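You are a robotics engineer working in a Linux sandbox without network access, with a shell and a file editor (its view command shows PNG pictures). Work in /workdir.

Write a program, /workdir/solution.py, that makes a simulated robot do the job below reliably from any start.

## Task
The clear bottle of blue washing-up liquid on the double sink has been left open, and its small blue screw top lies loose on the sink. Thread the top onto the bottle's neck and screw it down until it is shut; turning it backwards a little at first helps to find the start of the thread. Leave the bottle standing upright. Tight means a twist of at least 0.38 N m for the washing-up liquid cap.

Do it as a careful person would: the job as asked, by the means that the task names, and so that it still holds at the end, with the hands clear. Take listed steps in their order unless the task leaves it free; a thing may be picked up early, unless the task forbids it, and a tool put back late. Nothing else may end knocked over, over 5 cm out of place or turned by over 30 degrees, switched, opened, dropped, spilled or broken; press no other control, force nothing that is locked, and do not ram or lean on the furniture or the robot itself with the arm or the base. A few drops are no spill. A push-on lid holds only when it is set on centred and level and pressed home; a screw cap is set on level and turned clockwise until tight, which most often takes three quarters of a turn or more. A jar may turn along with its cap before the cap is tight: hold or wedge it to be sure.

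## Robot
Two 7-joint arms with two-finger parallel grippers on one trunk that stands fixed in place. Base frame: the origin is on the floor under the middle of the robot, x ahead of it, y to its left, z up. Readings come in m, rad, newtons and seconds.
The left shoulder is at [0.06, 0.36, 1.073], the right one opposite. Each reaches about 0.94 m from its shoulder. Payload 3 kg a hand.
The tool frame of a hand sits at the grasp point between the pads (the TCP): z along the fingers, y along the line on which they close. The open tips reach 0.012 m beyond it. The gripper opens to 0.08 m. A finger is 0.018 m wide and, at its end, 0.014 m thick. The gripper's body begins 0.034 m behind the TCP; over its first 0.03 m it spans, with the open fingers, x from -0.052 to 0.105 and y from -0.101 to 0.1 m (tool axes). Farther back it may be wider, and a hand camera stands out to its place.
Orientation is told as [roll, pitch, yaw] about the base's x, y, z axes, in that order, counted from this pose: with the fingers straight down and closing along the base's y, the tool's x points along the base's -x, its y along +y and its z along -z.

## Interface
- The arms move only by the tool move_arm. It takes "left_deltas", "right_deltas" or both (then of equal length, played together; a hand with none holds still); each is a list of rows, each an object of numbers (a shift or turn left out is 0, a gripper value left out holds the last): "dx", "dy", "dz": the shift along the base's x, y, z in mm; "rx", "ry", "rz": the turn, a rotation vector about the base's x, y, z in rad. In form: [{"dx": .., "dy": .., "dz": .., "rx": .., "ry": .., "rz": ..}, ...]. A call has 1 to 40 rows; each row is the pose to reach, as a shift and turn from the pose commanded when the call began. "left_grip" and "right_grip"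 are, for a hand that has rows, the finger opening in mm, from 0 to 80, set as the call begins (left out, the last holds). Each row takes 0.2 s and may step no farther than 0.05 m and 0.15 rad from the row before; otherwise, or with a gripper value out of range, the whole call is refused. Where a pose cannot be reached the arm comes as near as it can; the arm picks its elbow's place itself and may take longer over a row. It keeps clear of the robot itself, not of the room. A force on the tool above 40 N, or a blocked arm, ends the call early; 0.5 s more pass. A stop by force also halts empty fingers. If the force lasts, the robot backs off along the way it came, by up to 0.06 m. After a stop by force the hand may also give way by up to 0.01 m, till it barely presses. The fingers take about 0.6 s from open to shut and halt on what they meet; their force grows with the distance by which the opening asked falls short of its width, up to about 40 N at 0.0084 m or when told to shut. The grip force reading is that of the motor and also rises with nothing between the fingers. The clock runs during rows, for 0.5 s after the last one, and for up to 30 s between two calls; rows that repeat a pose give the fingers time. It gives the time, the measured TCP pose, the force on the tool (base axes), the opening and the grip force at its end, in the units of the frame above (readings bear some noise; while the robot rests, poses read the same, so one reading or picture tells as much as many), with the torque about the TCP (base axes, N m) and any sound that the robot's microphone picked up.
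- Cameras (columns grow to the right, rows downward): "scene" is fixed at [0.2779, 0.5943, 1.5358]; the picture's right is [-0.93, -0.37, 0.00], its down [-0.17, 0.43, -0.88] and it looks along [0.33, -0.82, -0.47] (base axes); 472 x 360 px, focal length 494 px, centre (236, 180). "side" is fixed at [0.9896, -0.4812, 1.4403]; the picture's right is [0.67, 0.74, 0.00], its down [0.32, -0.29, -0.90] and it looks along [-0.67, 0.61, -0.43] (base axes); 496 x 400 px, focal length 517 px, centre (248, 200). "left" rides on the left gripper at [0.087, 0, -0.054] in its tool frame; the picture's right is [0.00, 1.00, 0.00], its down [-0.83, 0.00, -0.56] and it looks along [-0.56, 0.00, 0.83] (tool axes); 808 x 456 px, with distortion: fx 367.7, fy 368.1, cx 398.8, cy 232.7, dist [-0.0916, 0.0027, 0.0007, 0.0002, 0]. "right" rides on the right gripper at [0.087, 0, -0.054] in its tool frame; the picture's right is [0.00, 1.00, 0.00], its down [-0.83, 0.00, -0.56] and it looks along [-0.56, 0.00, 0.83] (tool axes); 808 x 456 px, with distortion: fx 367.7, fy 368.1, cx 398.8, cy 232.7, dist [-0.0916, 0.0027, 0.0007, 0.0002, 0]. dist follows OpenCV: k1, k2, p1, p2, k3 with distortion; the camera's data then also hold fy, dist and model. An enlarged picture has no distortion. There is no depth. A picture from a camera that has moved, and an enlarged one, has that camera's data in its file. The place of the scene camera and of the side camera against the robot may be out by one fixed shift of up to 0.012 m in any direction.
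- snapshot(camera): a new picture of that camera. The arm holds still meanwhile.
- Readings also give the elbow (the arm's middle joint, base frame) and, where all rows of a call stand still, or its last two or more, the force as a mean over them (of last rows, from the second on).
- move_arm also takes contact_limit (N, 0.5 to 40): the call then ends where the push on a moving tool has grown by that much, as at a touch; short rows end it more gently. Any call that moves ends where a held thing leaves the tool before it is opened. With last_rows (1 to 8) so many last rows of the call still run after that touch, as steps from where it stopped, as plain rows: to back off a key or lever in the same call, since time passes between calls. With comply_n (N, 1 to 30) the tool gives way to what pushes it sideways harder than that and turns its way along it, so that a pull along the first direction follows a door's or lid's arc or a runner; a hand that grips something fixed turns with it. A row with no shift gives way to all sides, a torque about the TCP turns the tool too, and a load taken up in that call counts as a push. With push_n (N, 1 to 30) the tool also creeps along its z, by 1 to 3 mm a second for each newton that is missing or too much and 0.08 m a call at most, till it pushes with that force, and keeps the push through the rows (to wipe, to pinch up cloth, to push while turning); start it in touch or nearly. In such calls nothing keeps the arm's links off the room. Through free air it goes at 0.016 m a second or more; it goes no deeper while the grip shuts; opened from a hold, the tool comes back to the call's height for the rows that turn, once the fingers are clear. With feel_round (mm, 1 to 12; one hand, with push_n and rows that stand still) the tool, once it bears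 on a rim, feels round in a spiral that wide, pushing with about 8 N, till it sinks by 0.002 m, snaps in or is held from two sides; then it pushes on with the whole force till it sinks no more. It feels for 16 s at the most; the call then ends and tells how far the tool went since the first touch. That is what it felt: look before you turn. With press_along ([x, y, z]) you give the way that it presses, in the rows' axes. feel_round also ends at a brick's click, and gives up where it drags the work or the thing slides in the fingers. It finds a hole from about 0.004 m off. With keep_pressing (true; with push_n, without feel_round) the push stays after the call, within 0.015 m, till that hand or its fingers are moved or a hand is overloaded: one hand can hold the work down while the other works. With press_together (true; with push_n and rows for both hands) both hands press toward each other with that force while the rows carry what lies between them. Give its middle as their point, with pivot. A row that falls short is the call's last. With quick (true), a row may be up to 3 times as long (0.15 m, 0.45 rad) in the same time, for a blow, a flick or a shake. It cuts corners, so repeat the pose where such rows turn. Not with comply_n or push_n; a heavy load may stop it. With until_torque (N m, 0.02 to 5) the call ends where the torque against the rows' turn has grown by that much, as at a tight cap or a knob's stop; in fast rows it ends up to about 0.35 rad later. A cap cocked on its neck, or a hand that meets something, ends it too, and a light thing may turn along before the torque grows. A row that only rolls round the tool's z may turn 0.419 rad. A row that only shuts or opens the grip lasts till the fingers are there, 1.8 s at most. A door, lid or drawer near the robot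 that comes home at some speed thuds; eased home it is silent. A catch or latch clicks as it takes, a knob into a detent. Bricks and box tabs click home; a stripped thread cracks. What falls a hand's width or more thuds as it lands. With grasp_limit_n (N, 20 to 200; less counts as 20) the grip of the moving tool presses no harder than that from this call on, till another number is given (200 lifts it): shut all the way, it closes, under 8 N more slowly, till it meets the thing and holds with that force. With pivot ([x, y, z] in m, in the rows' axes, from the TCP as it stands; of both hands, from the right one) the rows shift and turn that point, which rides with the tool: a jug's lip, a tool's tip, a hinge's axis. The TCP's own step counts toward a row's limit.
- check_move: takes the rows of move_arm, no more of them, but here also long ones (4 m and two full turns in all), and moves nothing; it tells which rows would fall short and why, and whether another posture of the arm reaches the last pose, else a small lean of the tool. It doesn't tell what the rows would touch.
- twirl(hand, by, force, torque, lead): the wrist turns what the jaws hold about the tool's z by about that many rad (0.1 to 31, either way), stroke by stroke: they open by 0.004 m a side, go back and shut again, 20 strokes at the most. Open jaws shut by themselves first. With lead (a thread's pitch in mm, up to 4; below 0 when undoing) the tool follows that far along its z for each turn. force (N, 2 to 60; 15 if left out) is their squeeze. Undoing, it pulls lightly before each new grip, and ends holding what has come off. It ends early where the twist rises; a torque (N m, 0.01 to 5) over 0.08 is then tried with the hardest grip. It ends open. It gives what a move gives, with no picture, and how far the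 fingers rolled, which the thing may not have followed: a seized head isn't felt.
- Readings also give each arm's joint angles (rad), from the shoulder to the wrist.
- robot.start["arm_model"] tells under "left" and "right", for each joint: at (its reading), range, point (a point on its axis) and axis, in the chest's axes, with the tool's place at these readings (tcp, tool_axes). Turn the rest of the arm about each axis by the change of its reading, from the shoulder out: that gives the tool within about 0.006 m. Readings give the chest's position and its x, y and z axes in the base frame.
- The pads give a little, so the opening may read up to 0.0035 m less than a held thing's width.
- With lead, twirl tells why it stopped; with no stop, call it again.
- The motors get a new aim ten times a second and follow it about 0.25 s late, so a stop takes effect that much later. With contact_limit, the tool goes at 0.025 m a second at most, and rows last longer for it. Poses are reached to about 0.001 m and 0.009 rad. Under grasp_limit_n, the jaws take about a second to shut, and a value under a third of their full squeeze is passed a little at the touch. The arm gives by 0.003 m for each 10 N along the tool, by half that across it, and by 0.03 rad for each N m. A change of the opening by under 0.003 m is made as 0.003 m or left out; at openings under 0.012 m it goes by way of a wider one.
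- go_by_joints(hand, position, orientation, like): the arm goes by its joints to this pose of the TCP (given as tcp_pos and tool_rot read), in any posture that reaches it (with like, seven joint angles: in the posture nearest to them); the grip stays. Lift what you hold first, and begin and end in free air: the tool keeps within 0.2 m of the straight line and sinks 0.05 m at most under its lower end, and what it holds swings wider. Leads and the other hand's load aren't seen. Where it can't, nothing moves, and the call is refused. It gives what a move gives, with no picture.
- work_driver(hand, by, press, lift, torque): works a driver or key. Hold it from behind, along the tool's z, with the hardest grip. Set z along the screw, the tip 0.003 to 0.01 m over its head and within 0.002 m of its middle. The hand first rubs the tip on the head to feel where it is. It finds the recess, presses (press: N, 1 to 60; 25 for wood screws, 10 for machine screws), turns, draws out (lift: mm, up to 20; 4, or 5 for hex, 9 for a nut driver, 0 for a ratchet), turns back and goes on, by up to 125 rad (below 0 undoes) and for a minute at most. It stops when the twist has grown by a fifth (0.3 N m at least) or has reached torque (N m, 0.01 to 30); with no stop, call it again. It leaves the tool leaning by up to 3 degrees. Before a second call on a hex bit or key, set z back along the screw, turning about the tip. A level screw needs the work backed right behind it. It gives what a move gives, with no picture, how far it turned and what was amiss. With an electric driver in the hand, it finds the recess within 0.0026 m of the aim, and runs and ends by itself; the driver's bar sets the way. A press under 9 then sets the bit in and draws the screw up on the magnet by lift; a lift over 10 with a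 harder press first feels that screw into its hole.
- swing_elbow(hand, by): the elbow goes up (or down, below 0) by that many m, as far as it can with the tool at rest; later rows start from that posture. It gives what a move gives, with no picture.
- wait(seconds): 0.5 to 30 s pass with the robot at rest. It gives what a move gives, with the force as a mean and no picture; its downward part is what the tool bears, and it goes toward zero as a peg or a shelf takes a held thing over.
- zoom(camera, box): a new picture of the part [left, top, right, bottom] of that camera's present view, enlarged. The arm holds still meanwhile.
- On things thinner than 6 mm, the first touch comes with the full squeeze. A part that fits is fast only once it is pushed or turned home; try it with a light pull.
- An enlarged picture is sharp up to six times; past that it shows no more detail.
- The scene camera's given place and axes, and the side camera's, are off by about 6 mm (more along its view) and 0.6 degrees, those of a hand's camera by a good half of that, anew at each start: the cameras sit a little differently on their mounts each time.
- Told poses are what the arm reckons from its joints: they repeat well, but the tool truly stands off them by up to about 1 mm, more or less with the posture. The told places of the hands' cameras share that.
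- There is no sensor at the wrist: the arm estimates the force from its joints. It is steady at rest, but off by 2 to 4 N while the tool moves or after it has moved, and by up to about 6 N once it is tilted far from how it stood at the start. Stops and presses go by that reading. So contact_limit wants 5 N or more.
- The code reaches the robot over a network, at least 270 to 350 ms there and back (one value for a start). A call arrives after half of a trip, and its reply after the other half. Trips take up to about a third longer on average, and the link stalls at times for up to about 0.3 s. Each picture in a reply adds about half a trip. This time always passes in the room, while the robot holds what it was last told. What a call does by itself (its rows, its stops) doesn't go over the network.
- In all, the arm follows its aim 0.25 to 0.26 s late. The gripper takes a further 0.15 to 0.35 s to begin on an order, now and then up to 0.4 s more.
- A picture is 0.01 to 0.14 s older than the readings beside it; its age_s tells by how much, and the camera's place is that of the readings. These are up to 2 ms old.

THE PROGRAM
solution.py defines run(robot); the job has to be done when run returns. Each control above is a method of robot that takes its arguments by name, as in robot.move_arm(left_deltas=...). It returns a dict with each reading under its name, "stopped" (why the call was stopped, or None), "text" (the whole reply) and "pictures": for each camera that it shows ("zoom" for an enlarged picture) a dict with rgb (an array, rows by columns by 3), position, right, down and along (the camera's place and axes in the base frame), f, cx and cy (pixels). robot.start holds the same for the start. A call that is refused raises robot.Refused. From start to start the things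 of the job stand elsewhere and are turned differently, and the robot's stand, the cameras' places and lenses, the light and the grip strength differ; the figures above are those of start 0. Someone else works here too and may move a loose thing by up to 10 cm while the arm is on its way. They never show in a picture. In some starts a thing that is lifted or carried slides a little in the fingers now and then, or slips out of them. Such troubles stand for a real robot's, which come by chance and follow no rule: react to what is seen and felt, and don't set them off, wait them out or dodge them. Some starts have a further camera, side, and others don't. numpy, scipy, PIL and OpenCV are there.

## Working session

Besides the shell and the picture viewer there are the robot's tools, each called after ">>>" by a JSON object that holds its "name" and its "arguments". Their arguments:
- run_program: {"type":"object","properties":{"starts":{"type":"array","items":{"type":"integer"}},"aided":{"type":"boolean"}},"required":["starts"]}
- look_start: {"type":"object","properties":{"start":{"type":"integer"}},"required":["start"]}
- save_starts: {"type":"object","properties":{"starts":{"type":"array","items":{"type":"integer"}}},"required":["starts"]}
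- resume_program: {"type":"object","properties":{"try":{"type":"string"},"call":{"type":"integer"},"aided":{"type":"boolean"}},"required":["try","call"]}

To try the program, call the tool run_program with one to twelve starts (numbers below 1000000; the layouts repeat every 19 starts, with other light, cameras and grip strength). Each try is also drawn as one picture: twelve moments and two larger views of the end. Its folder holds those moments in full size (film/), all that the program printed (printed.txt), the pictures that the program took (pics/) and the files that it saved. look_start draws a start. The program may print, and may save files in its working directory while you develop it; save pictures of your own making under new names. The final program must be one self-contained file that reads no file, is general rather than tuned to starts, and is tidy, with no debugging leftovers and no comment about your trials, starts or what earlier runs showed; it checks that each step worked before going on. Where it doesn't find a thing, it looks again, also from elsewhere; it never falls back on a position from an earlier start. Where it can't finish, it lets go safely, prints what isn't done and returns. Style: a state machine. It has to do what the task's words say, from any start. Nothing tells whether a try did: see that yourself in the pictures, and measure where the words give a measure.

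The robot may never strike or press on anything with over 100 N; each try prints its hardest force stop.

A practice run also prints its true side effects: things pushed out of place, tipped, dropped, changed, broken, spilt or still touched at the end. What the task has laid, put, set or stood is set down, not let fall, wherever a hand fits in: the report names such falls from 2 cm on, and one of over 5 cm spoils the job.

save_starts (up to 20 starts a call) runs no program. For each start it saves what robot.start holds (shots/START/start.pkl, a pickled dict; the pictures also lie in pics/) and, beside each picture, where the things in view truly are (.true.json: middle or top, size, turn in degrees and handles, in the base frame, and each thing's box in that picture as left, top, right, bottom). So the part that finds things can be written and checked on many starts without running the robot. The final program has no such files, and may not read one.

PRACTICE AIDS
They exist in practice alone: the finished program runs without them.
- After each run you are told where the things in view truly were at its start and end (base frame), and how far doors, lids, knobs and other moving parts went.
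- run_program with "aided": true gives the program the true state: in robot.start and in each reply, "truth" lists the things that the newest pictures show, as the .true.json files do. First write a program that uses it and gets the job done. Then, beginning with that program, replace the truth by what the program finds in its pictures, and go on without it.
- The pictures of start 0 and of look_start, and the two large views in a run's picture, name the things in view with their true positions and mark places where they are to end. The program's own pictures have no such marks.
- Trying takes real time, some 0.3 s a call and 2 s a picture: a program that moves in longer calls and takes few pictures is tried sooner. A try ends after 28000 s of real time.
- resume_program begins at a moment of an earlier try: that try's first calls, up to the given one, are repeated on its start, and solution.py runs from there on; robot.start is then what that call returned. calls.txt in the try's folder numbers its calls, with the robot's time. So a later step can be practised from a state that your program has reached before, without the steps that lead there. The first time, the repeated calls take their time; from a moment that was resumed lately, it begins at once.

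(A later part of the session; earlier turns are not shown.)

>>> {"name": "run_program", "arguments": {"starts": [20,22,23,24,25,27,29,30,32,33,35,36], "aided": true}}

```text
start 20: the program ran to its end; ended at 156 s after 78 calls; force stops 0; side effects: none; picture: runs/012_start20/film.png
truly, at the start (base frame, m): washing-up liquid middle [0.541, -0.019, 0.988], turned 74.0 degrees
truly, at the end (base frame, m): washing-up liquid middle [0.543, -0.021, 0.987], turned 74.0 degrees; washing-up liquid cap middle [0.543, -0.021, 1.094], turned 10.0 degrees
truly, parts that move: near sink tap spout turns from -70 (shut) to 70 (open) degrees: -48 at the start, -48 to -48 on the way, -48 at the end; near sink tap knob turns from 0 (shut) to 90 (open) degrees: 0 at the start, 0 to 0 on the way, 0 at the end
SUNK [-0.   0.6 -0.8]
twist 0.70 N m after 0.74 turns
cap at [0.5416 0.1009 1.1043] [0.5438 0.0997 1.081 ]
cap at [ 0.542  -0.0206  1.1029] [ 0.5427 -0.0177  1.081 ]
done: the cap is tight and the bottle stands upright

start 22: the program ran to its end; ended at 235 s after 150 calls; force stops 0; side effects: washup liquid is still touched; picture: runs/012_start22/film.png
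truly, at the start (base frame, m): washing-up liquid middle [0.749, -0.03, 0.987], turned 180.0 degrees
truly, at the end (base frame, m): washing-up liquid middle [0.677, -0.027, 0.988], turned 168.0 degrees; washing-up liquid cap middle [0.681, -0.027, 1.094], turned 6.0 degrees; near sink tap knob middle [1.004, 0.14, 1.13], turned to 0.0 degrees (shut 0.0, open 90.0); food scrap middle [0.839, 0.098, 0.637], turned -135.0 degrees; food scrap middle [0.829, 0.134, 0.637], turned 35.0 degrees; food scrap middle [0.869, 0.102, 0.637], turned 30.0 degrees; food scrap middle [0.86, 0.137, 0.637], turned -46.0 degrees; aluminium colander middle [0.792, -0.33, 0.723], turned 138.0 degrees; food scrap middle [0.894, 0.107, 0.637], turned 75.0 degrees; near sink tap spout middle [1.014, 0.185, 1.288], turned to -48.0 degrees (shut -70.0, open 70.0); food scrap middle [0.892, 0.136, 0.637], turned -51.0 degrees; food scrap middle [0.924, 0.1, 0.637], turned 57.0 degrees
truly, parts that move: near sink tap knob turns from 0 (shut) to 90 (open) degrees: 0 at the start, 0 to 0 on the way, 0 at the end; far sink tap knob turns from 0 (shut) to 90 (open) degrees: 0 at the start, 0 to 0 on the way, 0 at the end; near sink tap spout turns from -70 (shut) to 70 (open) degrees: -48 at the start, -48 to -48 on the way, -48 at the end
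SUNK [-0.8 -0.2  0.2]
setback: the cap turns without getting tight
setback: the cap turns without getting tight
setback: the cap turns without getting tight
setback: the cap turns without getting tight

start 23: the program ran to its end; ended at 151 s after 80 calls; force stops 0; side effects: none; picture: runs/012_start23/film.png
truly, at the start (base frame, m): washing-up liquid middle [0.553, 0.036, 0.987], turned 95.0 degrees; washing-up liquid cap middle [0.65, 0.07, 0.885], turned 180.0 degrees
truly, at the end (base frame, m): washing-up liquid middle [0.557, 0.037, 0.987], turned 95.0 degrees; washing-up liquid cap middle [0.557, 0.037, 1.094], turned -62.0 degrees
truly, parts that move: near sink tap knob turns from 0 (shut) to 90 (open) degrees: 0 at the start, 0 to 0 on the way, 0 at the end; near sink tap spout turns from -70 (shut) to 70 (open) degrees: -48 at the start, -48 to -48 on the way, -48 at the end
SUNK [-1.3 -0.8  1.5]
twist 0.66 N m after 0.75 turns
cap at [ 0.5541 -0.0699  1.1045] [ 0.5531 -0.0708  1.081 ]
cap at [0.5567 0.0366 1.1041] [0.5531 0.0357 1.081 ]
done: the cap is tight and the bottle stands upright

start 24: the program ran to its end; ended at 244 s after 150 calls; force stops 0; side effects: washup liquid is still touched; picture: runs/012_start24/film.png
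truly, at the start (base frame, m): washing-up liquid middle [0.746, -0.03, 0.987], turned 180.0 degrees; washing-up liquid cap middle [0.65, -0.03, 0.885], turned 180.0 degrees; near sink tap spout middle [1.014, 0.185, 1.288], turned to -48.0 degrees (shut -70.0, open 70.0); near sink tap knob middle [1.004, 0.14, 1.13], turned to 0.0 degrees (shut 0.0, open 90.0)
truly, at the end (base frame, m): washing-up liquid middle [0.673, -0.03, 0.988], turned 169.0 degrees; washing-up liquid cap middle [0.677, -0.029, 1.094], turned 8.0 degrees; near sink tap knob middle [1.004, 0.14, 1.13], turned to 0.0 degrees (shut 0.0, open 90.0); food scrap middle [0.839, 0.098, 0.637], turned -135.0 degrees; food scrap middle [0.829, 0.134, 0.637], turned 35.0 degrees; food scrap middle [0.869, 0.102, 0.637], turned 30.0 degrees; aluminium colander middle [0.792, -0.33, 0.723], turned 138.0 degrees; food scrap middle [0.86, 0.137, 0.637], turned -46.0 degrees; food scrap middle [0.894, 0.107, 0.637], turned 75.0 degrees; near sink tap spout middle [1.014, 0.185, 1.288], turned to -48.0 degrees (shut -70.0, open 70.0); food scrap middle [0.892, 0.136, 0.637], turned -51.0 degrees
truly, parts that move: near sink tap spout turns from -70 (shut) to 70 (open) degrees: -48 at the start, -48 to -48 on the way, -48 at the end; near sink tap knob turns from 0 (shut) to 90 (open) degrees: 0 at the start, 0 to 0 on the way, 0 at the end
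SUNK [-0.5 -0.1  0.2]
setback: the cap turns without getting tight
setback: the cap turns without getting tight
setback: the cap turns without getting tight
setback: the cap turns without getting tight

start 25: the program ran to its end; ended at 255 s after 151 calls; force stops 0; side effects: washup liquid is still touched; picture: runs/012_start25/film.png
truly, at the start (base frame, m): washing-up liquid middle [0.801, -0.03, 0.987], turned 180.0 degrees
truly, at the end (base frame, m): washing-up liquid middle [0.669, -0.029, 0.988], turned 166.0 degrees; washing-up liquid cap middle [0.674, -0.029, 1.094], turned 4.0 degrees; food scrap middle [0.889, 0.098, 0.637], turned -135.0 degrees; food scrap middle [0.879, 0.134, 0.637], turned 35.0 degrees
truly, parts that move: far sink tap knob turns from 0 (shut) to 90 (open) degrees: 0 at the start, 0 to 0 on the way, 0 at the end
SUNK [-0.5 -0.4  0.5]
setback: the cap turns without getting tight
setback: the cap turns without getting tight
setback: the cap turns without getting tight
setback: the cap turns without getting tight

start 27: the program ran to its end; ended at 167 s after 85 calls; force stops 0; side effects: none; picture: runs/012_start27/film.png
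truly, at the start (base frame, m): washing-up liquid middle [0.804, 0.019, 0.987], turned 75.0 degrees; far sink tap knob middle [1.004, -0.313, 1.204], turned to 0.0 degrees (shut 0.0, open 90.0)
truly, at the end (base frame, m): washing-up liquid middle [0.804, 0.019, 0.987], turned 75.0 degrees
truly, parts that move: far sink tap knob turns from 0 (shut) to 90 (open) degrees: 0 at the start, 0 to 0 on the way, 0 at the end; near sink tap spout turns from -70 (shut) to 70 (open) degrees: -48 at the start, -48 to -48 on the way, -48 at the end; near sink tap knob turns from 0 (shut) to 90 (open) degrees: 0 at the start, 0 to 0 on the way, 0 at the end
SUNK [ 1.6  1.  -0.3]
twist 0.53 N m after 0.79 turns
cap at [0.6506 0.0146 1.1059] [0.6505 0.0143 1.081 ]
cap at [0.8043 0.0163 1.1038] [0.8036 0.0175 1.081 ]
done: the cap is tight and the bottle stands upright

start 29: the program ran to its end; ended at 152 s after 76 calls; force stops 0; side effects: none; picture: runs/012_start29/film.png
truly, at the start (base frame, m): washing-up liquid middle [0.541, 0.117, 0.987], turned 79.0 degrees
truly, at the end (base frame, m): washing-up liquid middle [0.54, 0.118, 0.987], turned 76.0 degrees; washing-up liquid cap middle [0.54, 0.118, 1.094], turned 10.0 degrees
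SUNK [-0.9 -0.  -0.2]
twist 0.56 N m after 0.74 turns
cap at [0.546  0.1511 1.1031] [0.5473 0.1499 1.081 ]
cap at [0.5398 0.1179 1.1031] [0.5404 0.1169 1.081 ]
done: the cap is tight and the bottle stands upright

start 30: the program ran to its end; ended at 241 s after 150 calls; force stops 0; side effects: washup liquid is still touched; picture: runs/012_start30/film.png
truly, at the start (base frame, m): washing-up liquid middle [0.791, 0.066, 0.987], turned -96.0 degrees
truly, at the end (base frame, m): washing-up liquid middle [0.611, 0.067, 0.988], turned -112.0 degrees; washing-up liquid cap middle [0.615, 0.069, 1.094], turned 6.0 degrees; near sink tap knob middle [1.004, 0.24, 1.13], turned to 0.0 degrees (shut 0.0, open 90.0); food scrap middle [0.839, 0.198, 0.637], turned -135.0 degrees; food scrap middle [0.829, 0.234, 0.637], turned 35.0 degrees
truly, parts that move: near sink tap knob turns from 0 (shut) to 90 (open) degrees: 0 at the start, 0 to 0 on the way, 0 at the end; near sink tap spout turns from -70 (shut) to 70 (open) degrees: -48 at the start, -48 to -48 on the way, -48 at the end
SUNK [-0.3 -0.3 -0. ]
setback: the cap turns without getting tight
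setback: the cap turns without getting tight
setback: the cap turns without getting tight
setback: the cap turns without getting tight

start 32: the program ran to its end; ended at 160 s after 78 calls; force stops 0; side effects: none; picture: runs/012_start32/film.png
truly, at the start (base frame, m): washing-up liquid middle [0.544, 0.0, 0.987], turned -180.0 degrees; washing-up liquid cap middle [0.65, 0.02, 0.885], turned 180.0 degrees
truly, at the end (base frame, m): washing-up liquid middle [0.544, -0.001, 0.987], turned 163.0 degrees; washing-up liquid cap middle [0.544, -0.001, 1.094], turned 1.0 degrees
truly, parts that move: near sink tap knob turns from 0 (shut) to 90 (open) degrees: 0 at the start, 0 to 0 on the way, 0 at the end; near sink tap spout turns from -70 (shut) to 70 (open) degrees: -48 at the start, -48 to -48 on the way, -48 at the end
SUNK [-0.5 -0.1  0.8]
twist 0.57 N m after 0.74 turns
cap at [0.5493 0.1412 1.1031] [0.5506 0.1401 1.081 ]
cap at [ 0.5431 -0.0012  1.1045] [0.5444 0.0004 1.081 ]
done: the cap is tight and the bottle stands upright

start 33: the program ran to its end; ended at 295 s after 169 calls; force stops 0; side effects: washup liquid is still touched; picture: runs/012_start33/film.png
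truly, at the start (base frame, m): washing-up liquid middle [0.716, 0.014, 0.987], turned 178.0 degrees; far sink tap knob middle [1.004, -0.313, 1.204], turned to 0.0 degrees (shut 0.0, open 90.0)
truly, at the end (base frame, m): washing-up liquid middle [0.643, 0.017, 0.988], turned 166.0 degrees; washing-up liquid cap middle [0.648, 0.016, 1.094], turned 6.0 degrees; food scrap middle [0.839, 0.148, 0.637], turned -135.0 degrees; food scrap middle [0.829, 0.184, 0.637], turned 35.0 degrees; food scrap middle [0.869, 0.152, 0.637], turned 30.0 degrees; aluminium colander middle [0.792, -0.28, 0.723], turned 138.0 degrees; food scrap middle [0.86, 0.187, 0.637], turned -46.0 degrees
truly, parts that move: far sink tap knob turns from 0 (shut) to 90 (open) degrees: 0 at the start, 0 to 0 on the way, 0 at the end; near sink tap knob turns from 0 (shut) to 90 (open) degrees: 0 at the start, 0 to 0 on the way, 0 at the end
SUNK [-0.6  0.2  0.1]
setback: the cap turns without getting tight
setback: the cap turns without getting tight
setback: the cap turns without getting tight
setback: the cap turns without getting tight

start 35: the program ran to its end; ended at 136 s after 74 calls; force stops 0; side effects: none; picture: runs/012_start35/film.png
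truly, at the start (base frame, m): washing-up liquid middle [0.75, 0.02, 0.987], turned 180.0 degrees; near sink tap knob middle [1.004, 0.19, 1.13], turned to 0.0 degrees (shut 0.0, open 90.0); far sink tap spout middle [0.994, -0.313, 1.362], turned to 0.0 degrees (shut -70.0, open 70.0)
truly, at the end (base frame, m): washing-up liquid middle [0.747, 0.021, 0.987], turned 177.0 degrees
truly, parts that move: near sink tap knob turns from 0 (shut) to 90 (open) degrees: 0 at the start, 0 to 0 on the way, 0 at the end; far sink tap spout turns from -70 (shut) to 70 (open) degrees: 0 at the start, 0 to 0 on the way, 0 at the end
SUNK [-0.5  0.4 -0.3]
twist 0.68 N m after 0.74 turns
cap at [0.6464 0.0195 1.104 ] [0.6465 0.0183 1.081 ]
cap at [0.7474 0.0185 1.1025] [0.7505 0.0189 1.081 ]
done: the cap is tight and the bottle stands upright

start 36: the program ran to its end; ended at 144 s after 74 calls; force stops 0; side effects: none; picture: runs/012_start36/film.png
truly, at the start (base frame, m): washing-up liquid middle [0.748, 0.02, 0.987], turned 180.0 degrees; far sink tap spout middle [0.994, -0.313, 1.362], turned to 0.0 degrees (shut -70.0, open 70.0)
truly, at the end (base frame, m): washing-up liquid middle [0.747, 0.021, 0.987], turned 179.0 degrees
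truly, parts that move: far sink tap spout turns from -70 (shut) to 70 (open) degrees: 0 at the start, 0 to 0 on the way, 0 at the end; near sink tap knob turns from 0 (shut) to 90 (open) degrees: 0 at the start, 0 to 0 on the way, 0 at the end; far sink tap knob turns from 0 (shut) to 90 (open) degrees: 0 at the start, 0 to 0 on the way, 0 at the end; near sink tap spout turns from -70 (shut) to 70 (open) degrees: -48 at the start, -48 to -48 on the way, -48 at the end
SUNK [-0.3  0.1  0.6]
twist 0.49 N m after 0.75 turns
cap at [0.6497 0.0186 1.1037] [0.651  0.0183 1.081 ]
cap at [0.7479 0.021  1.1036] [0.7479 0.0195 1.081 ]
done: the cap is tight and the bottle stands upright
```

```bash
cd /workdir; for s in 22 30 32 36; do echo == $s; grep -A26 -m1 "state: start_thread" runs/012_start$s/log.txt | cut -c1-215; done
```

```text
== 22
state: start_thread
  #45 74.4 move r {'push_n': 5,'until_torque': 0.15} [0.6814,-0.0313,1.1011] [-0.002,0.002,1.672] w0.0286 Fz0.4 Tz0.09,-0.04 | b[0.68,-0.031,0.988]y-180t1 c[0.681,-0.031,1.097]y-85t1 stopped in row 4 (right hand): t
  #46 79.0 move r {'push_n': 5,'until_torque': 0.3} [0.6793,-0.0299,1.0997] [-0.008,-0.002,-0.529] w0.0286 Fz3.8 Tz0.14,-0.03 | b[0.68,-0.03,0.988]y-180t0 c[0.679,-0.03,1.095]y149t0
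  #47 80.9 move r {'contact_limit': 6} [0.6789,-0.0293,1.1006] [-0.009,-0.005,-0.529] w0.0286 Fz0.9 Tz0.16,-0.05 | b[0.68,-0.03,0.988]y-180t1 c[0.679,-0.029,1.096]y149t0 stopped in row 5 (right hand): the force on t
  #48 82.3 move r {'grip': 50.0} [0.6786,-0.0281,1.1007] [-0.002,0.004,-0.529] w0.0496 Fz0.3 Tz0.18,-0.01 | b[0.68,-0.03,0.989]y-180t0 c[0.679,-0.03,1.096]y149t0
state: run_down
  #49 87.7 move r {} [0.681,-0.0297,1.1002] [0.002,0.0,1.601] w0.0496 Fz-0.7 Tz0.21,-0.03 | b[0.68,-0.03,0.989]y-180t0 c[0.679,-0.03,1.096]y149t0
  #50 89.7 move r {'grip': 0.0} [0.6806,-0.0296,1.1003] [0.004,0.0,1.601] w0.029 Fz-0.9 Tz0.26,-0.03 | b[0.68,-0.03,0.989]y-180t0 c[0.681,-0.03,1.096]y149t0
  #51 95.5 move r {'until_torque': 0.25} [0.6801,-0.0302,1.0991] [0.004,-0.003,-0.595] w0.029 Fz0.0 Tz-0.26,0.07 | b[0.68,-0.03,0.989]y180t0 c[0.68,-0.03,1.095]y23t0
  #52 96.9 move r {'grip': 50.0} [0.6802,-0.0302,1.0991] [0.004,-0.003,-0.595] w0.0499 Fz-0.5 Tz-0.12,-0.08 | b[0.68,-0.03,0.989]y-180t0 c[0.679,-0.03,1.095]y24t0
     stroke 2.195998034015582 0.14500000000000002
  #53 102.5 move r {} [0.6819,-0.0298,1.0998] [-0.003,0.003,1.597] w0.0499 Fz0.0 Tz0.0,-0.02 | b[0.68,-0.03,0.989]y-180t0 c[0.68,-0.03,1.095]y24t0
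  #54 104.5 move r {'grip': 0.0} [0.6811,-0.0296,1.0999] [0.002,0.002,1.597] w0.0288 Fz1.3 Tz0.26,-0.14 | b[0.681,-0.03,0.989]y-180t0 c[0.681,-0.03,1.095]y24t0
  #55 105.7 move r {'until_torque': 0.25} [0.6807,-0.0294,1.0997] [0.0,0.005,1.541] w0.0288 Fz0.2 Tz0.58,-0.49 | b[0.68,-0.03,0.988]y-180t0 c[0.681,-0.03,1.095]y21t0 stopped in row 2 (right hand): the torque grew by
  #56 106.9 move r {'grip': 50.0} [0.6809,-0.0294,1.0996] [0.0,0.005,1.55] w0.0498 Fz0.7 Tz0.1,-0.07 | b[0.68,-0.03,0.988]y180t0 c[0.681,-0.03,1.094]y20t0
     stroke 0.055992939338889616 -0.4499999999999999
  #57 107.9 move r {} [0.6808,-0.03,1.1004] [-0.003,-0.004,1.602] w0.0498 Fz0.8 Tz0.07,-0.2 | b[0.68,-0.03,0.988]y180t0 c[0.681,-0.03,1.095]y20t0
  #58 109.9 move r {'grip': 0.0} [0.6807,-0.0299,1.1001] [-0.002,-0.004,1.601] w0.0286 Fz0.7 Tz0.06,-0.11 | b[0.68,-0.03,0.988]y180t0 c[0.681,-0.03,1.095]y20t0
  #59 111.0 move r {'until_torque': 0.25} [0.6805,-0.0303,1.1001] [0.0,-0.002,1.571] w0.0286 Fz1.4 Tz0.28,-0.38 | b[0.68,-0.03,0.988]y180t0 c[0.681,-0.029,1.094]y16t0 stopped in row 2 (right hand): the torque grew b
  #60 112.5 move r {'grip': 50.0} [0.6807,-0.0302,1.1] [0.0,-0.002,1.579] w0.0496 Fz1.1 Tz0.15,-0.02 | b[0.68,-0.03,0.988]y179t0 c[0.681,-0.03,1.094]y15t0
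     stroke 0.029993980007491202 -0.24500000000000002
  #61 113.5 move r {} [0.6808,-0.0303,1.1001] [0.0,-0.002,1.599] w0.0496 Fz1.4 Tz0.14,-0.08 | b[0.68,-0.03,0.988]y179t0 c[0.681,-0.03,1.094]y15t0
  #62 115.2 move r {'grip': 0.0} [0.6807,-0.0302,1.1] [0.0,-0.002,1.597] w0.0285 Fz1.6 Tz0.13,-0.07 | b[0.68,-0.03,0.988]y179t0 c[0.681,-0.03,1.094]y15t0
  #63 116.4 move r {'until_torque': 0.25} [0.6805,-0.0304,1.0999] [0.002,-0.002,1.559] w0.0286 Fz1.0 Tz0.2,-0.47 | b[0.68,-0.03,0.988]y179t0 c[0.68,-0.03,1.094]y12t0 stopped in row 2 (right hand): the torque grew by
  #64 117.8 move r {'grip': 50.0} [0.6806,-0.0303,1.0999] [0.002,-0.002,1.569] w0.0494 Fz0.4 Tz0.2,0.14 | b[0.68,-0.03,0.988]y179t0 c[0.681,-0.03,1.094]y11t0
     stroke 0.037995987335440524 -0.30499999999999994
  #65 118.8 move r {} [0.6807,-0.0303,1.1] [0.002,-0.002,1.602] w0.0494 Fz0.2 Tz0.21,-0.03 | b[0.68,-0.03,0.988]y179t0 c[0.681,-0.03,1.094]y11t0
== 30
state: start_thread
  #45 76.3 move r {'push_n': 5,'until_torque': 0.15} [0.6151,0.064,1.1012] [0.001,0.002,1.658] w0.0286 Fz-0.1 Tz0.41,-0.2 | b[0.615,0.065,0.988]y-97t0 c[0.615,0.064,1.097]y-85t0 stopped in row 4 (right hand): the to
  #46 82.2 move r {'push_n': 5,'until_torque': 0.3} [0.614,0.0671,1.0999] [0.0,-0.002,-0.543] w0.0286 Fz2.7 Tz0.42,0.05 | b[0.615,0.066,0.988]y-97t0 c[0.615,0.067,1.095]y149t0
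  #47 84.1 move r {'contact_limit': 6} [0.6133,0.0672,1.1013] [-0.004,-0.007,-0.543] w0.0286 Fz-1.3 Tz0.37,-0.02 | b[0.615,0.065,0.989]y-97t1 c[0.614,0.067,1.097]y149t1 stopped in row 5 (right hand): the force on th
  #48 85.5 move r {'grip': 50.0} [0.6124,0.0682,1.1012] [-0.002,0.002,-0.543] w0.0496 Fz-0.8 Tz0.36,-0.01 | b[0.615,0.065,0.989]y-97t1 c[0.614,0.066,1.096]y149t1
state: run_down
  #49 91.0 move r {} [0.6161,0.0659,1.1003] [-0.002,-0.002,1.599] w0.0496 Fz-1.1 Tz0.34,-0.13 | b[0.615,0.065,0.989]y-97t1 c[0.614,0.066,1.097]y149t1
  #50 92.9 move r {'grip': 0.0} [0.6157,0.0663,1.1004] [0.0,-0.002,1.599] w0.029 Fz-0.5 Tz0.25,-0.11 | b[0.616,0.065,0.989]y-97t1 c[0.616,0.066,1.097]y149t1
  #51 99.2 move r {'until_torque': 0.25} [0.6153,0.0665,1.0988] [-0.003,-0.007,-0.595] w0.029 Fz0.4 Tz0.1,0.08 | b[0.616,0.065,0.989]y-97t0 c[0.616,0.066,1.095]y23t0
  #52 100.4 move r {'grip': 50.0} [0.6158,0.0659,1.0992] [0.0,-0.005,-0.599] w0.0499 Fz-0.1 Tz0.1,-0.07 | b[0.615,0.065,0.989]y-97t1 c[0.614,0.066,1.095]y24t1
     stroke 2.1940060823320686 0.07500000000000001
  #53 106.0 move r {} [0.6161,0.0658,1.0999] [-0.002,0.002,1.6] w0.0499 Fz-0.8 Tz0.14,-0.18 | b[0.615,0.065,0.989]y-97t1 c[0.614,0.066,1.095]y24t1
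  #54 107.5 move r {'grip': 0.0} [0.615,0.0662,1.0998] [0.0,0.004,1.599] w0.029 Fz-0.7 Tz0.33,-0.21 | b[0.616,0.065,0.989]y-97t1 c[0.615,0.066,1.095]y24t0
  #55 108.7 move r {'until_torque': 0.25} [0.6149,0.0658,1.0997] [0.004,0.003,1.524] w0.0288 Fz-0.4 Tz0.64,-0.28 | b[0.615,0.065,0.989]y-97t0 c[0.615,0.066,1.095]y19t1 stopped in row 3 (right hand): the torque grew 
  #56 110.1 move r {'grip': 50.0} [0.6152,0.0658,1.0995] [0.004,0.003,1.532] w0.0498 Fz-0.5 Tz0.37,-0.05 | b[0.615,0.065,0.989]y-98t0 c[0.615,0.066,1.095]y19t0
     stroke 0.07501389370326644 -0.25
  #57 111.2 move r {} [0.6157,0.0659,1.1003] [-0.002,-0.001,1.602] w0.0498 Fz-0.4 Tz0.39,-0.11 | b[0.615,0.065,0.989]y-98t0 c[0.615,0.066,1.095]y19t0
  #58 113.5 move r {'grip': 0.0} [0.6153,0.0661,1.1003] [0.0,0.0,1.6] w0.0286 Fz-0.2 Tz0.37,-0.13 | b[0.615,0.065,0.989]y-98t1 c[0.616,0.066,1.095]y19t1
  #59 114.7 move r {'until_torque': 0.25} [0.6152,0.0659,1.1002] [0.002,0.0,1.568] w0.0286 Fz-0.2 Tz0.58,-0.37 | b[0.615,0.065,0.988]y-98t1 c[0.615,0.066,1.095]y15t1 stopped in row 2 (right hand): the torque grew by
  #60 116.1 move r {'grip': 50.0} [0.615,0.0657,1.1003] [0.0,0.0,1.576] w0.0496 Fz-0.5 Tz0.34,-0.13 | b[0.615,0.065,0.988]y-98t1 c[0.615,0.066,1.094]y15t1
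     stroke 0.03199998933296847 -0.23999999999999996
  #61 117.2 move r {} [0.6151,0.0656,1.1003] [0.0,0.0,1.602] w0.0496 Fz-0.4 Tz0.34,-0.13 | b[0.615,0.065,0.988]y-98t1 c[0.615,0.066,1.095]y15t1
  #62 118.6 move r {'grip': 0.0} [0.6151,0.0657,1.1003] [0.0,0.0,1.602] w0.0286 Fz-0.4 Tz0.36,-0.14 | b[0.615,0.065,0.988]y-98t1 c[0.615,0.066,1.095]y15t1
  #63 119.8 move r {'until_torque': 0.25} [0.615,0.0657,1.1001] [0.002,0.002,1.567] w0.0285 Fz-0.4 Tz0.81,-0.34 | b[0.615,0.065,0.988]y-98t1 c[0.615,0.066,1.094]y13t1 stopped in row 2 (right hand): the torque grew b
  #64 121.2 move r {'grip': 50.0} [0.6149,0.0657,1.1003] [0.0,0.0,1.581] w0.0494 Fz-0.7 Tz0.49,-0.05 | b[0.615,0.065,0.988]y-99t1 c[0.615,0.066,1.094]y12t1
     stroke 0.035001976665726096 -0.30500000000000005
  #65 122.2 move r {} [0.6149,0.0657,1.1003] [0.002,0.0,1.599] w0.0494 Fz-0.9 Tz0.47,-0.07 | b[0.615,0.065,0.988]y-99t1 c[0.615,0.066,1.094]y12t1
== 32
state: start_thread
  #50 92.4 move r {'push_n': 5,'until_torque': 0.15} [0.5494,0.1393,1.1015] [-0.002,0.009,1.658] w0.0285 Fz-1.6 Tz0.04,0.08 | b[0.55,0.139,0.988]y176t0 c[0.55,0.139,1.097]y-83t0 stopped in row 4 (right hand): the to
  #51 97.6 move r {'push_n': 5,'until_torque': 0.3} [0.5494,0.1403,1.1] [0.0,0.009,-0.538] w0.0285 Fz4.1 Tz-0.16,0.1 | b[0.549,0.14,0.988]y176t0 c[0.549,0.14,1.095]y151t0
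  #52 99.6 move r {'contact_limit': 6} [0.549,0.1405,1.1013] [0.0,0.005,-0.537] w0.0285 Fz-2.7 Tz-0.12,0.03 | b[0.549,0.14,0.989]y176t1 c[0.549,0.14,1.097]y151t0 stopped in row 6 (right hand): the force on the tool 
  #53 101.1 move r {'grip': 50.0} [0.5472,0.1411,1.1014] [-0.002,0.014,-0.538] w0.0496 Fz-0.1 Tz-0.11,0.06 | b[0.55,0.14,0.989]y176t1 c[0.549,0.14,1.096]y151t1
state: run_down
  #54 106.6 move r {} [0.551,0.1402,1.1] [0.002,-0.004,1.595] w0.0496 Fz0.1 Tz0.04,0.1 | b[0.55,0.14,0.989]y176t1 c[0.549,0.14,1.096]y151t1
  #55 108.7 move r {'grip': 0.0} [0.5504,0.1406,1.1001] [0.005,-0.004,1.602] w0.0289 Fz0.6 Tz-0.08,0.15 | b[0.55,0.14,0.989]y176t0 c[0.55,0.141,1.096]y151t0
  #56 114.2 move r {'until_torque': 0.25} [0.5498,0.1407,1.0986] [0.0,-0.005,-0.595] w0.0289 Fz-0.1 Tz-0.25,0.34 | b[0.55,0.14,0.989]y175t0 c[0.55,0.14,1.095]y25t0
  #57 115.7 move r {'grip': 50.0} [0.551,0.1403,1.0986] [0.0,-0.005,-0.605] w0.05 Fz-0.3 Tz-0.11,0.13 | b[0.55,0.14,0.989]y176t0 c[0.549,0.14,1.095]y25t0
     stroke 2.197016816897212 0.17500000000000004
state: tighten
  #58 121.4 move r {} [0.5504,0.1406,1.0998] [-0.002,0.002,1.601] w0.05 Fz-1.4 Tz-0.11,-0.02 | b[0.55,0.14,0.989]y176t0 c[0.549,0.14,1.095]y25t0
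  #59 123.3 move r {'grip': 0.0} [0.5503,0.1407,1.1] [0.002,0.002,1.609] w0.0289 Fz-0.5 Tz-0.1,0.0 | b[0.55,0.14,0.989]y176t0 c[0.55,0.14,1.095]y25t0
  #60 124.8 move r {} [0.5499,0.1407,1.1] [0.003,0.003,1.513] w0.0289 Fz-0.9 Tz-0.42,0.38 | b[0.55,0.14,0.989]y175t0 c[0.55,0.14,1.095]y20t0
  #61 126.2 move r {} [0.5499,0.1405,1.0999] [0.003,0.004,1.459] w0.0289 Fz-1.0 Tz-0.54,0.53 | b[0.549,0.139,0.989]y175t0 c[0.55,0.14,1.095]y17t0
  #62 127.3 move r {} [0.5501,0.1404,1.0999] [0.003,0.003,1.438] w0.0289 Fz-0.6 Tz-0.56,0.55 | b[0.55,0.139,0.989]y174t0 c[0.55,0.14,1.095]y16t0
  #63 128.3 move r {} [0.55,0.1403,1.0998] [0.004,0.005,1.405] w0.0289 Fz-0.7 Tz-0.54,0.57 | b[0.55,0.139,0.988]y174t1 c[0.55,0.14,1.095]y14t1
  #64 129.4 move r {} [0.5499,0.1402,1.0998] [0.002,0.005,1.377] w0.0289 Fz-0.6 Tz-0.57,0.56 | b[0.549,0.139,0.988]y173t1 c[0.55,0.14,1.095]y12t1
  #65 130.5 move r {} [0.5501,0.1401,1.0997] [0.004,0.007,1.349] w0.0289 Fz-0.4 Tz-0.58,0.64 | b[0.549,0.138,0.988]y172t1 c[0.55,0.14,1.094]y11t1
  #66 132.0 move r {'grip': 50.0} [0.5501,0.1401,1.0996] [0.002,0.003,1.33] w0.05 Fz-0.5 Tz-0.01,0.07 | b[0.55,0.138,0.989]y173t1 c[0.55,0.14,1.095]y12t1
twist 0.57 N m after 0.74 turns
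state: check_cap
  #67 133.7 move r {} [0.5499,0.1406,1.1451] [0.002,0.003,1.33] w0.05 Fz1.1 Tz-0.01,-0.03 | b[0.55,0.138,0.988]y173t1 c[0.55,0.14,1.095]y12t1
  #68 zoom right
cap at [0.5493 0.1412 1.1031] [0.5506 0.1401 1.081 ]
state: put_back
== 36
state: start_thread
  #45 76.4 move r {'push_n': 5,'until_torque': 0.15} [0.6508,0.0167,1.1033] [0.002,-0.005,1.653] w0.0285 Fz1.9 Tz0.15,-0.17 | b[0.651,0.018,0.988]y180t0 c[0.651,0.017,1.097]y-85t0 stopped in row 3 (right hand): the 
  #46 81.0 move r {'push_n': 5,'until_torque': 0.3} [0.6496,0.0182,1.102] [0.002,-0.004,-0.545] w0.0285 Fz4.7 Tz-0.06,0.09 | b[0.65,0.019,0.988]y180t0 c[0.65,0.018,1.095]y149t0
  #47 83.1 move r {'contact_limit': 6} [0.6492,0.019,1.1035] [0.002,-0.007,-0.543] w0.0285 Fz0.6 Tz0.16,0.01 | b[0.65,0.019,0.989]y180t1 c[0.649,0.019,1.097]y149t1 stopped in row 6 (right hand): the force on the too
  #48 84.5 move r {'grip': 50.0} [0.6489,0.0195,1.1034] [0.002,-0.007,-0.543] w0.0494 Fz2.1 Tz0.14,0.03 | b[0.65,0.018,0.989]y180t1 c[0.649,0.018,1.097]y149t1
state: run_down
  #49 90.0 move r {} [0.6511,0.0182,1.1005] [-0.003,0.003,1.595] w0.0494 Fz1.6 Tz0.1,-0.04 | b[0.65,0.018,0.989]y180t1 c[0.649,0.018,1.097]y149t1
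  #50 91.9 move r {'grip': 0.0} [0.6506,0.0183,1.1006] [-0.005,0.003,1.595] w0.0289 Fz1.0 Tz0.05,-0.03 | b[0.651,0.018,0.989]y180t0 c[0.65,0.018,1.097]y149t0
  #51 99.8 move r {'until_torque': 0.25} [0.6506,0.0185,1.0989] [-0.007,0.0,-0.597] w0.0289 Fz2.6 Tz-0.24,0.17 | b[0.651,0.019,0.989]y179t0 c[0.65,0.019,1.095]y23t0
  #52 101.3 move r {'grip': 50.0} [0.6514,0.0182,1.099] [-0.004,0.003,-0.6] w0.0498 Fz2.0 Tz-0.04,-0.01 | b[0.65,0.018,0.989]y180t0 c[0.65,0.018,1.095]y24t0
     stroke 2.1919941674324592 0.19
state: tighten
  #53 106.9 move r {} [0.6507,0.0184,1.1001] [0.002,0.002,1.595] w0.0498 Fz1.8 Tz0.01,0.04 | b[0.65,0.018,0.989]y180t0 c[0.65,0.018,1.095]y24t0
  #54 108.8 move r {'grip': 0.0} [0.6505,0.0185,1.1001] [0.002,0.002,1.595] w0.0289 Fz1.1 Tz-0.03,0.01 | b[0.651,0.018,0.989]y180t0 c[0.65,0.018,1.095]y24t0
  #55 110.3 move r {} [0.6503,0.0185,1.1002] [0.002,0.004,1.508] w0.0289 Fz2.0 Tz-0.33,0.3 | b[0.65,0.018,0.989]y179t0 c[0.65,0.018,1.095]y19t0
  #56 111.6 move r {} [0.6502,0.0186,1.1001] [0.002,0.004,1.44] w0.0289 Fz0.9 Tz-0.43,0.44 | b[0.65,0.018,0.989]y179t0 c[0.65,0.018,1.095]y15t0
  #57 112.6 move r {} [0.6499,0.0187,1.1001] [0.0,0.002,1.403] w0.0289 Fz-1.1 Tz-0.51,0.44 | b[0.65,0.018,0.989]y179t0 c[0.65,0.018,1.095]y13t0
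  #58 113.6 move r {} [0.6499,0.0187,1.1] [0.0,0.001,1.375] w0.0289 Fz2.3 Tz-0.53,0.47 | b[0.65,0.018,0.989]y179t0 c[0.65,0.018,1.095]y11t0
  #59 114.7 move r {} [0.65,0.0186,1.1] [0.0,0.002,1.351] w0.0289 Fz0.0 Tz-0.56,0.54 | b[0.65,0.018,0.989]y179t0 c[0.65,0.018,1.095]y10t0
  #60 115.7 move r {} [0.65,0.0186,1.1] [0.0,0.0,1.318] w0.0289 Fz-0.5 Tz-0.56,0.53 | b[0.65,0.018,0.989]y179t0 c[0.65,0.018,1.095]y10t0
  #61 116.8 move r {} [0.65,0.0187,1.1] [-0.002,0.0,1.292] w0.0289 Fz0.9 Tz-0.6,0.6 | b[0.65,0.018,0.989]y179t0 c[0.65,0.018,1.095]y9t0
  #62 118.2 move r {'grip': 50.0} [0.6504,0.0183,1.0998] [-0.002,0.0,1.265] w0.0498 Fz0.4 Tz-0.17,0.05 | b[0.65,0.018,0.989]y180t0 c[0.65,0.018,1.095]y10t0
twist 0.49 N m after 0.75 turns
state: check_cap
  #63 119.8 move r {} [0.6502,0.018,1.1452] [-0.002,0.0,1.267] w0.0498 Fz1.3 Tz-0.16,-0.13 | b[0.65,0.018,0.989]y180t0 c[0.65,0.018,1.095]y10t0
  #64 zoom right
cap at [0.6497 0.0186 1.1037] [0.651  0.0183 1.081 ]
```

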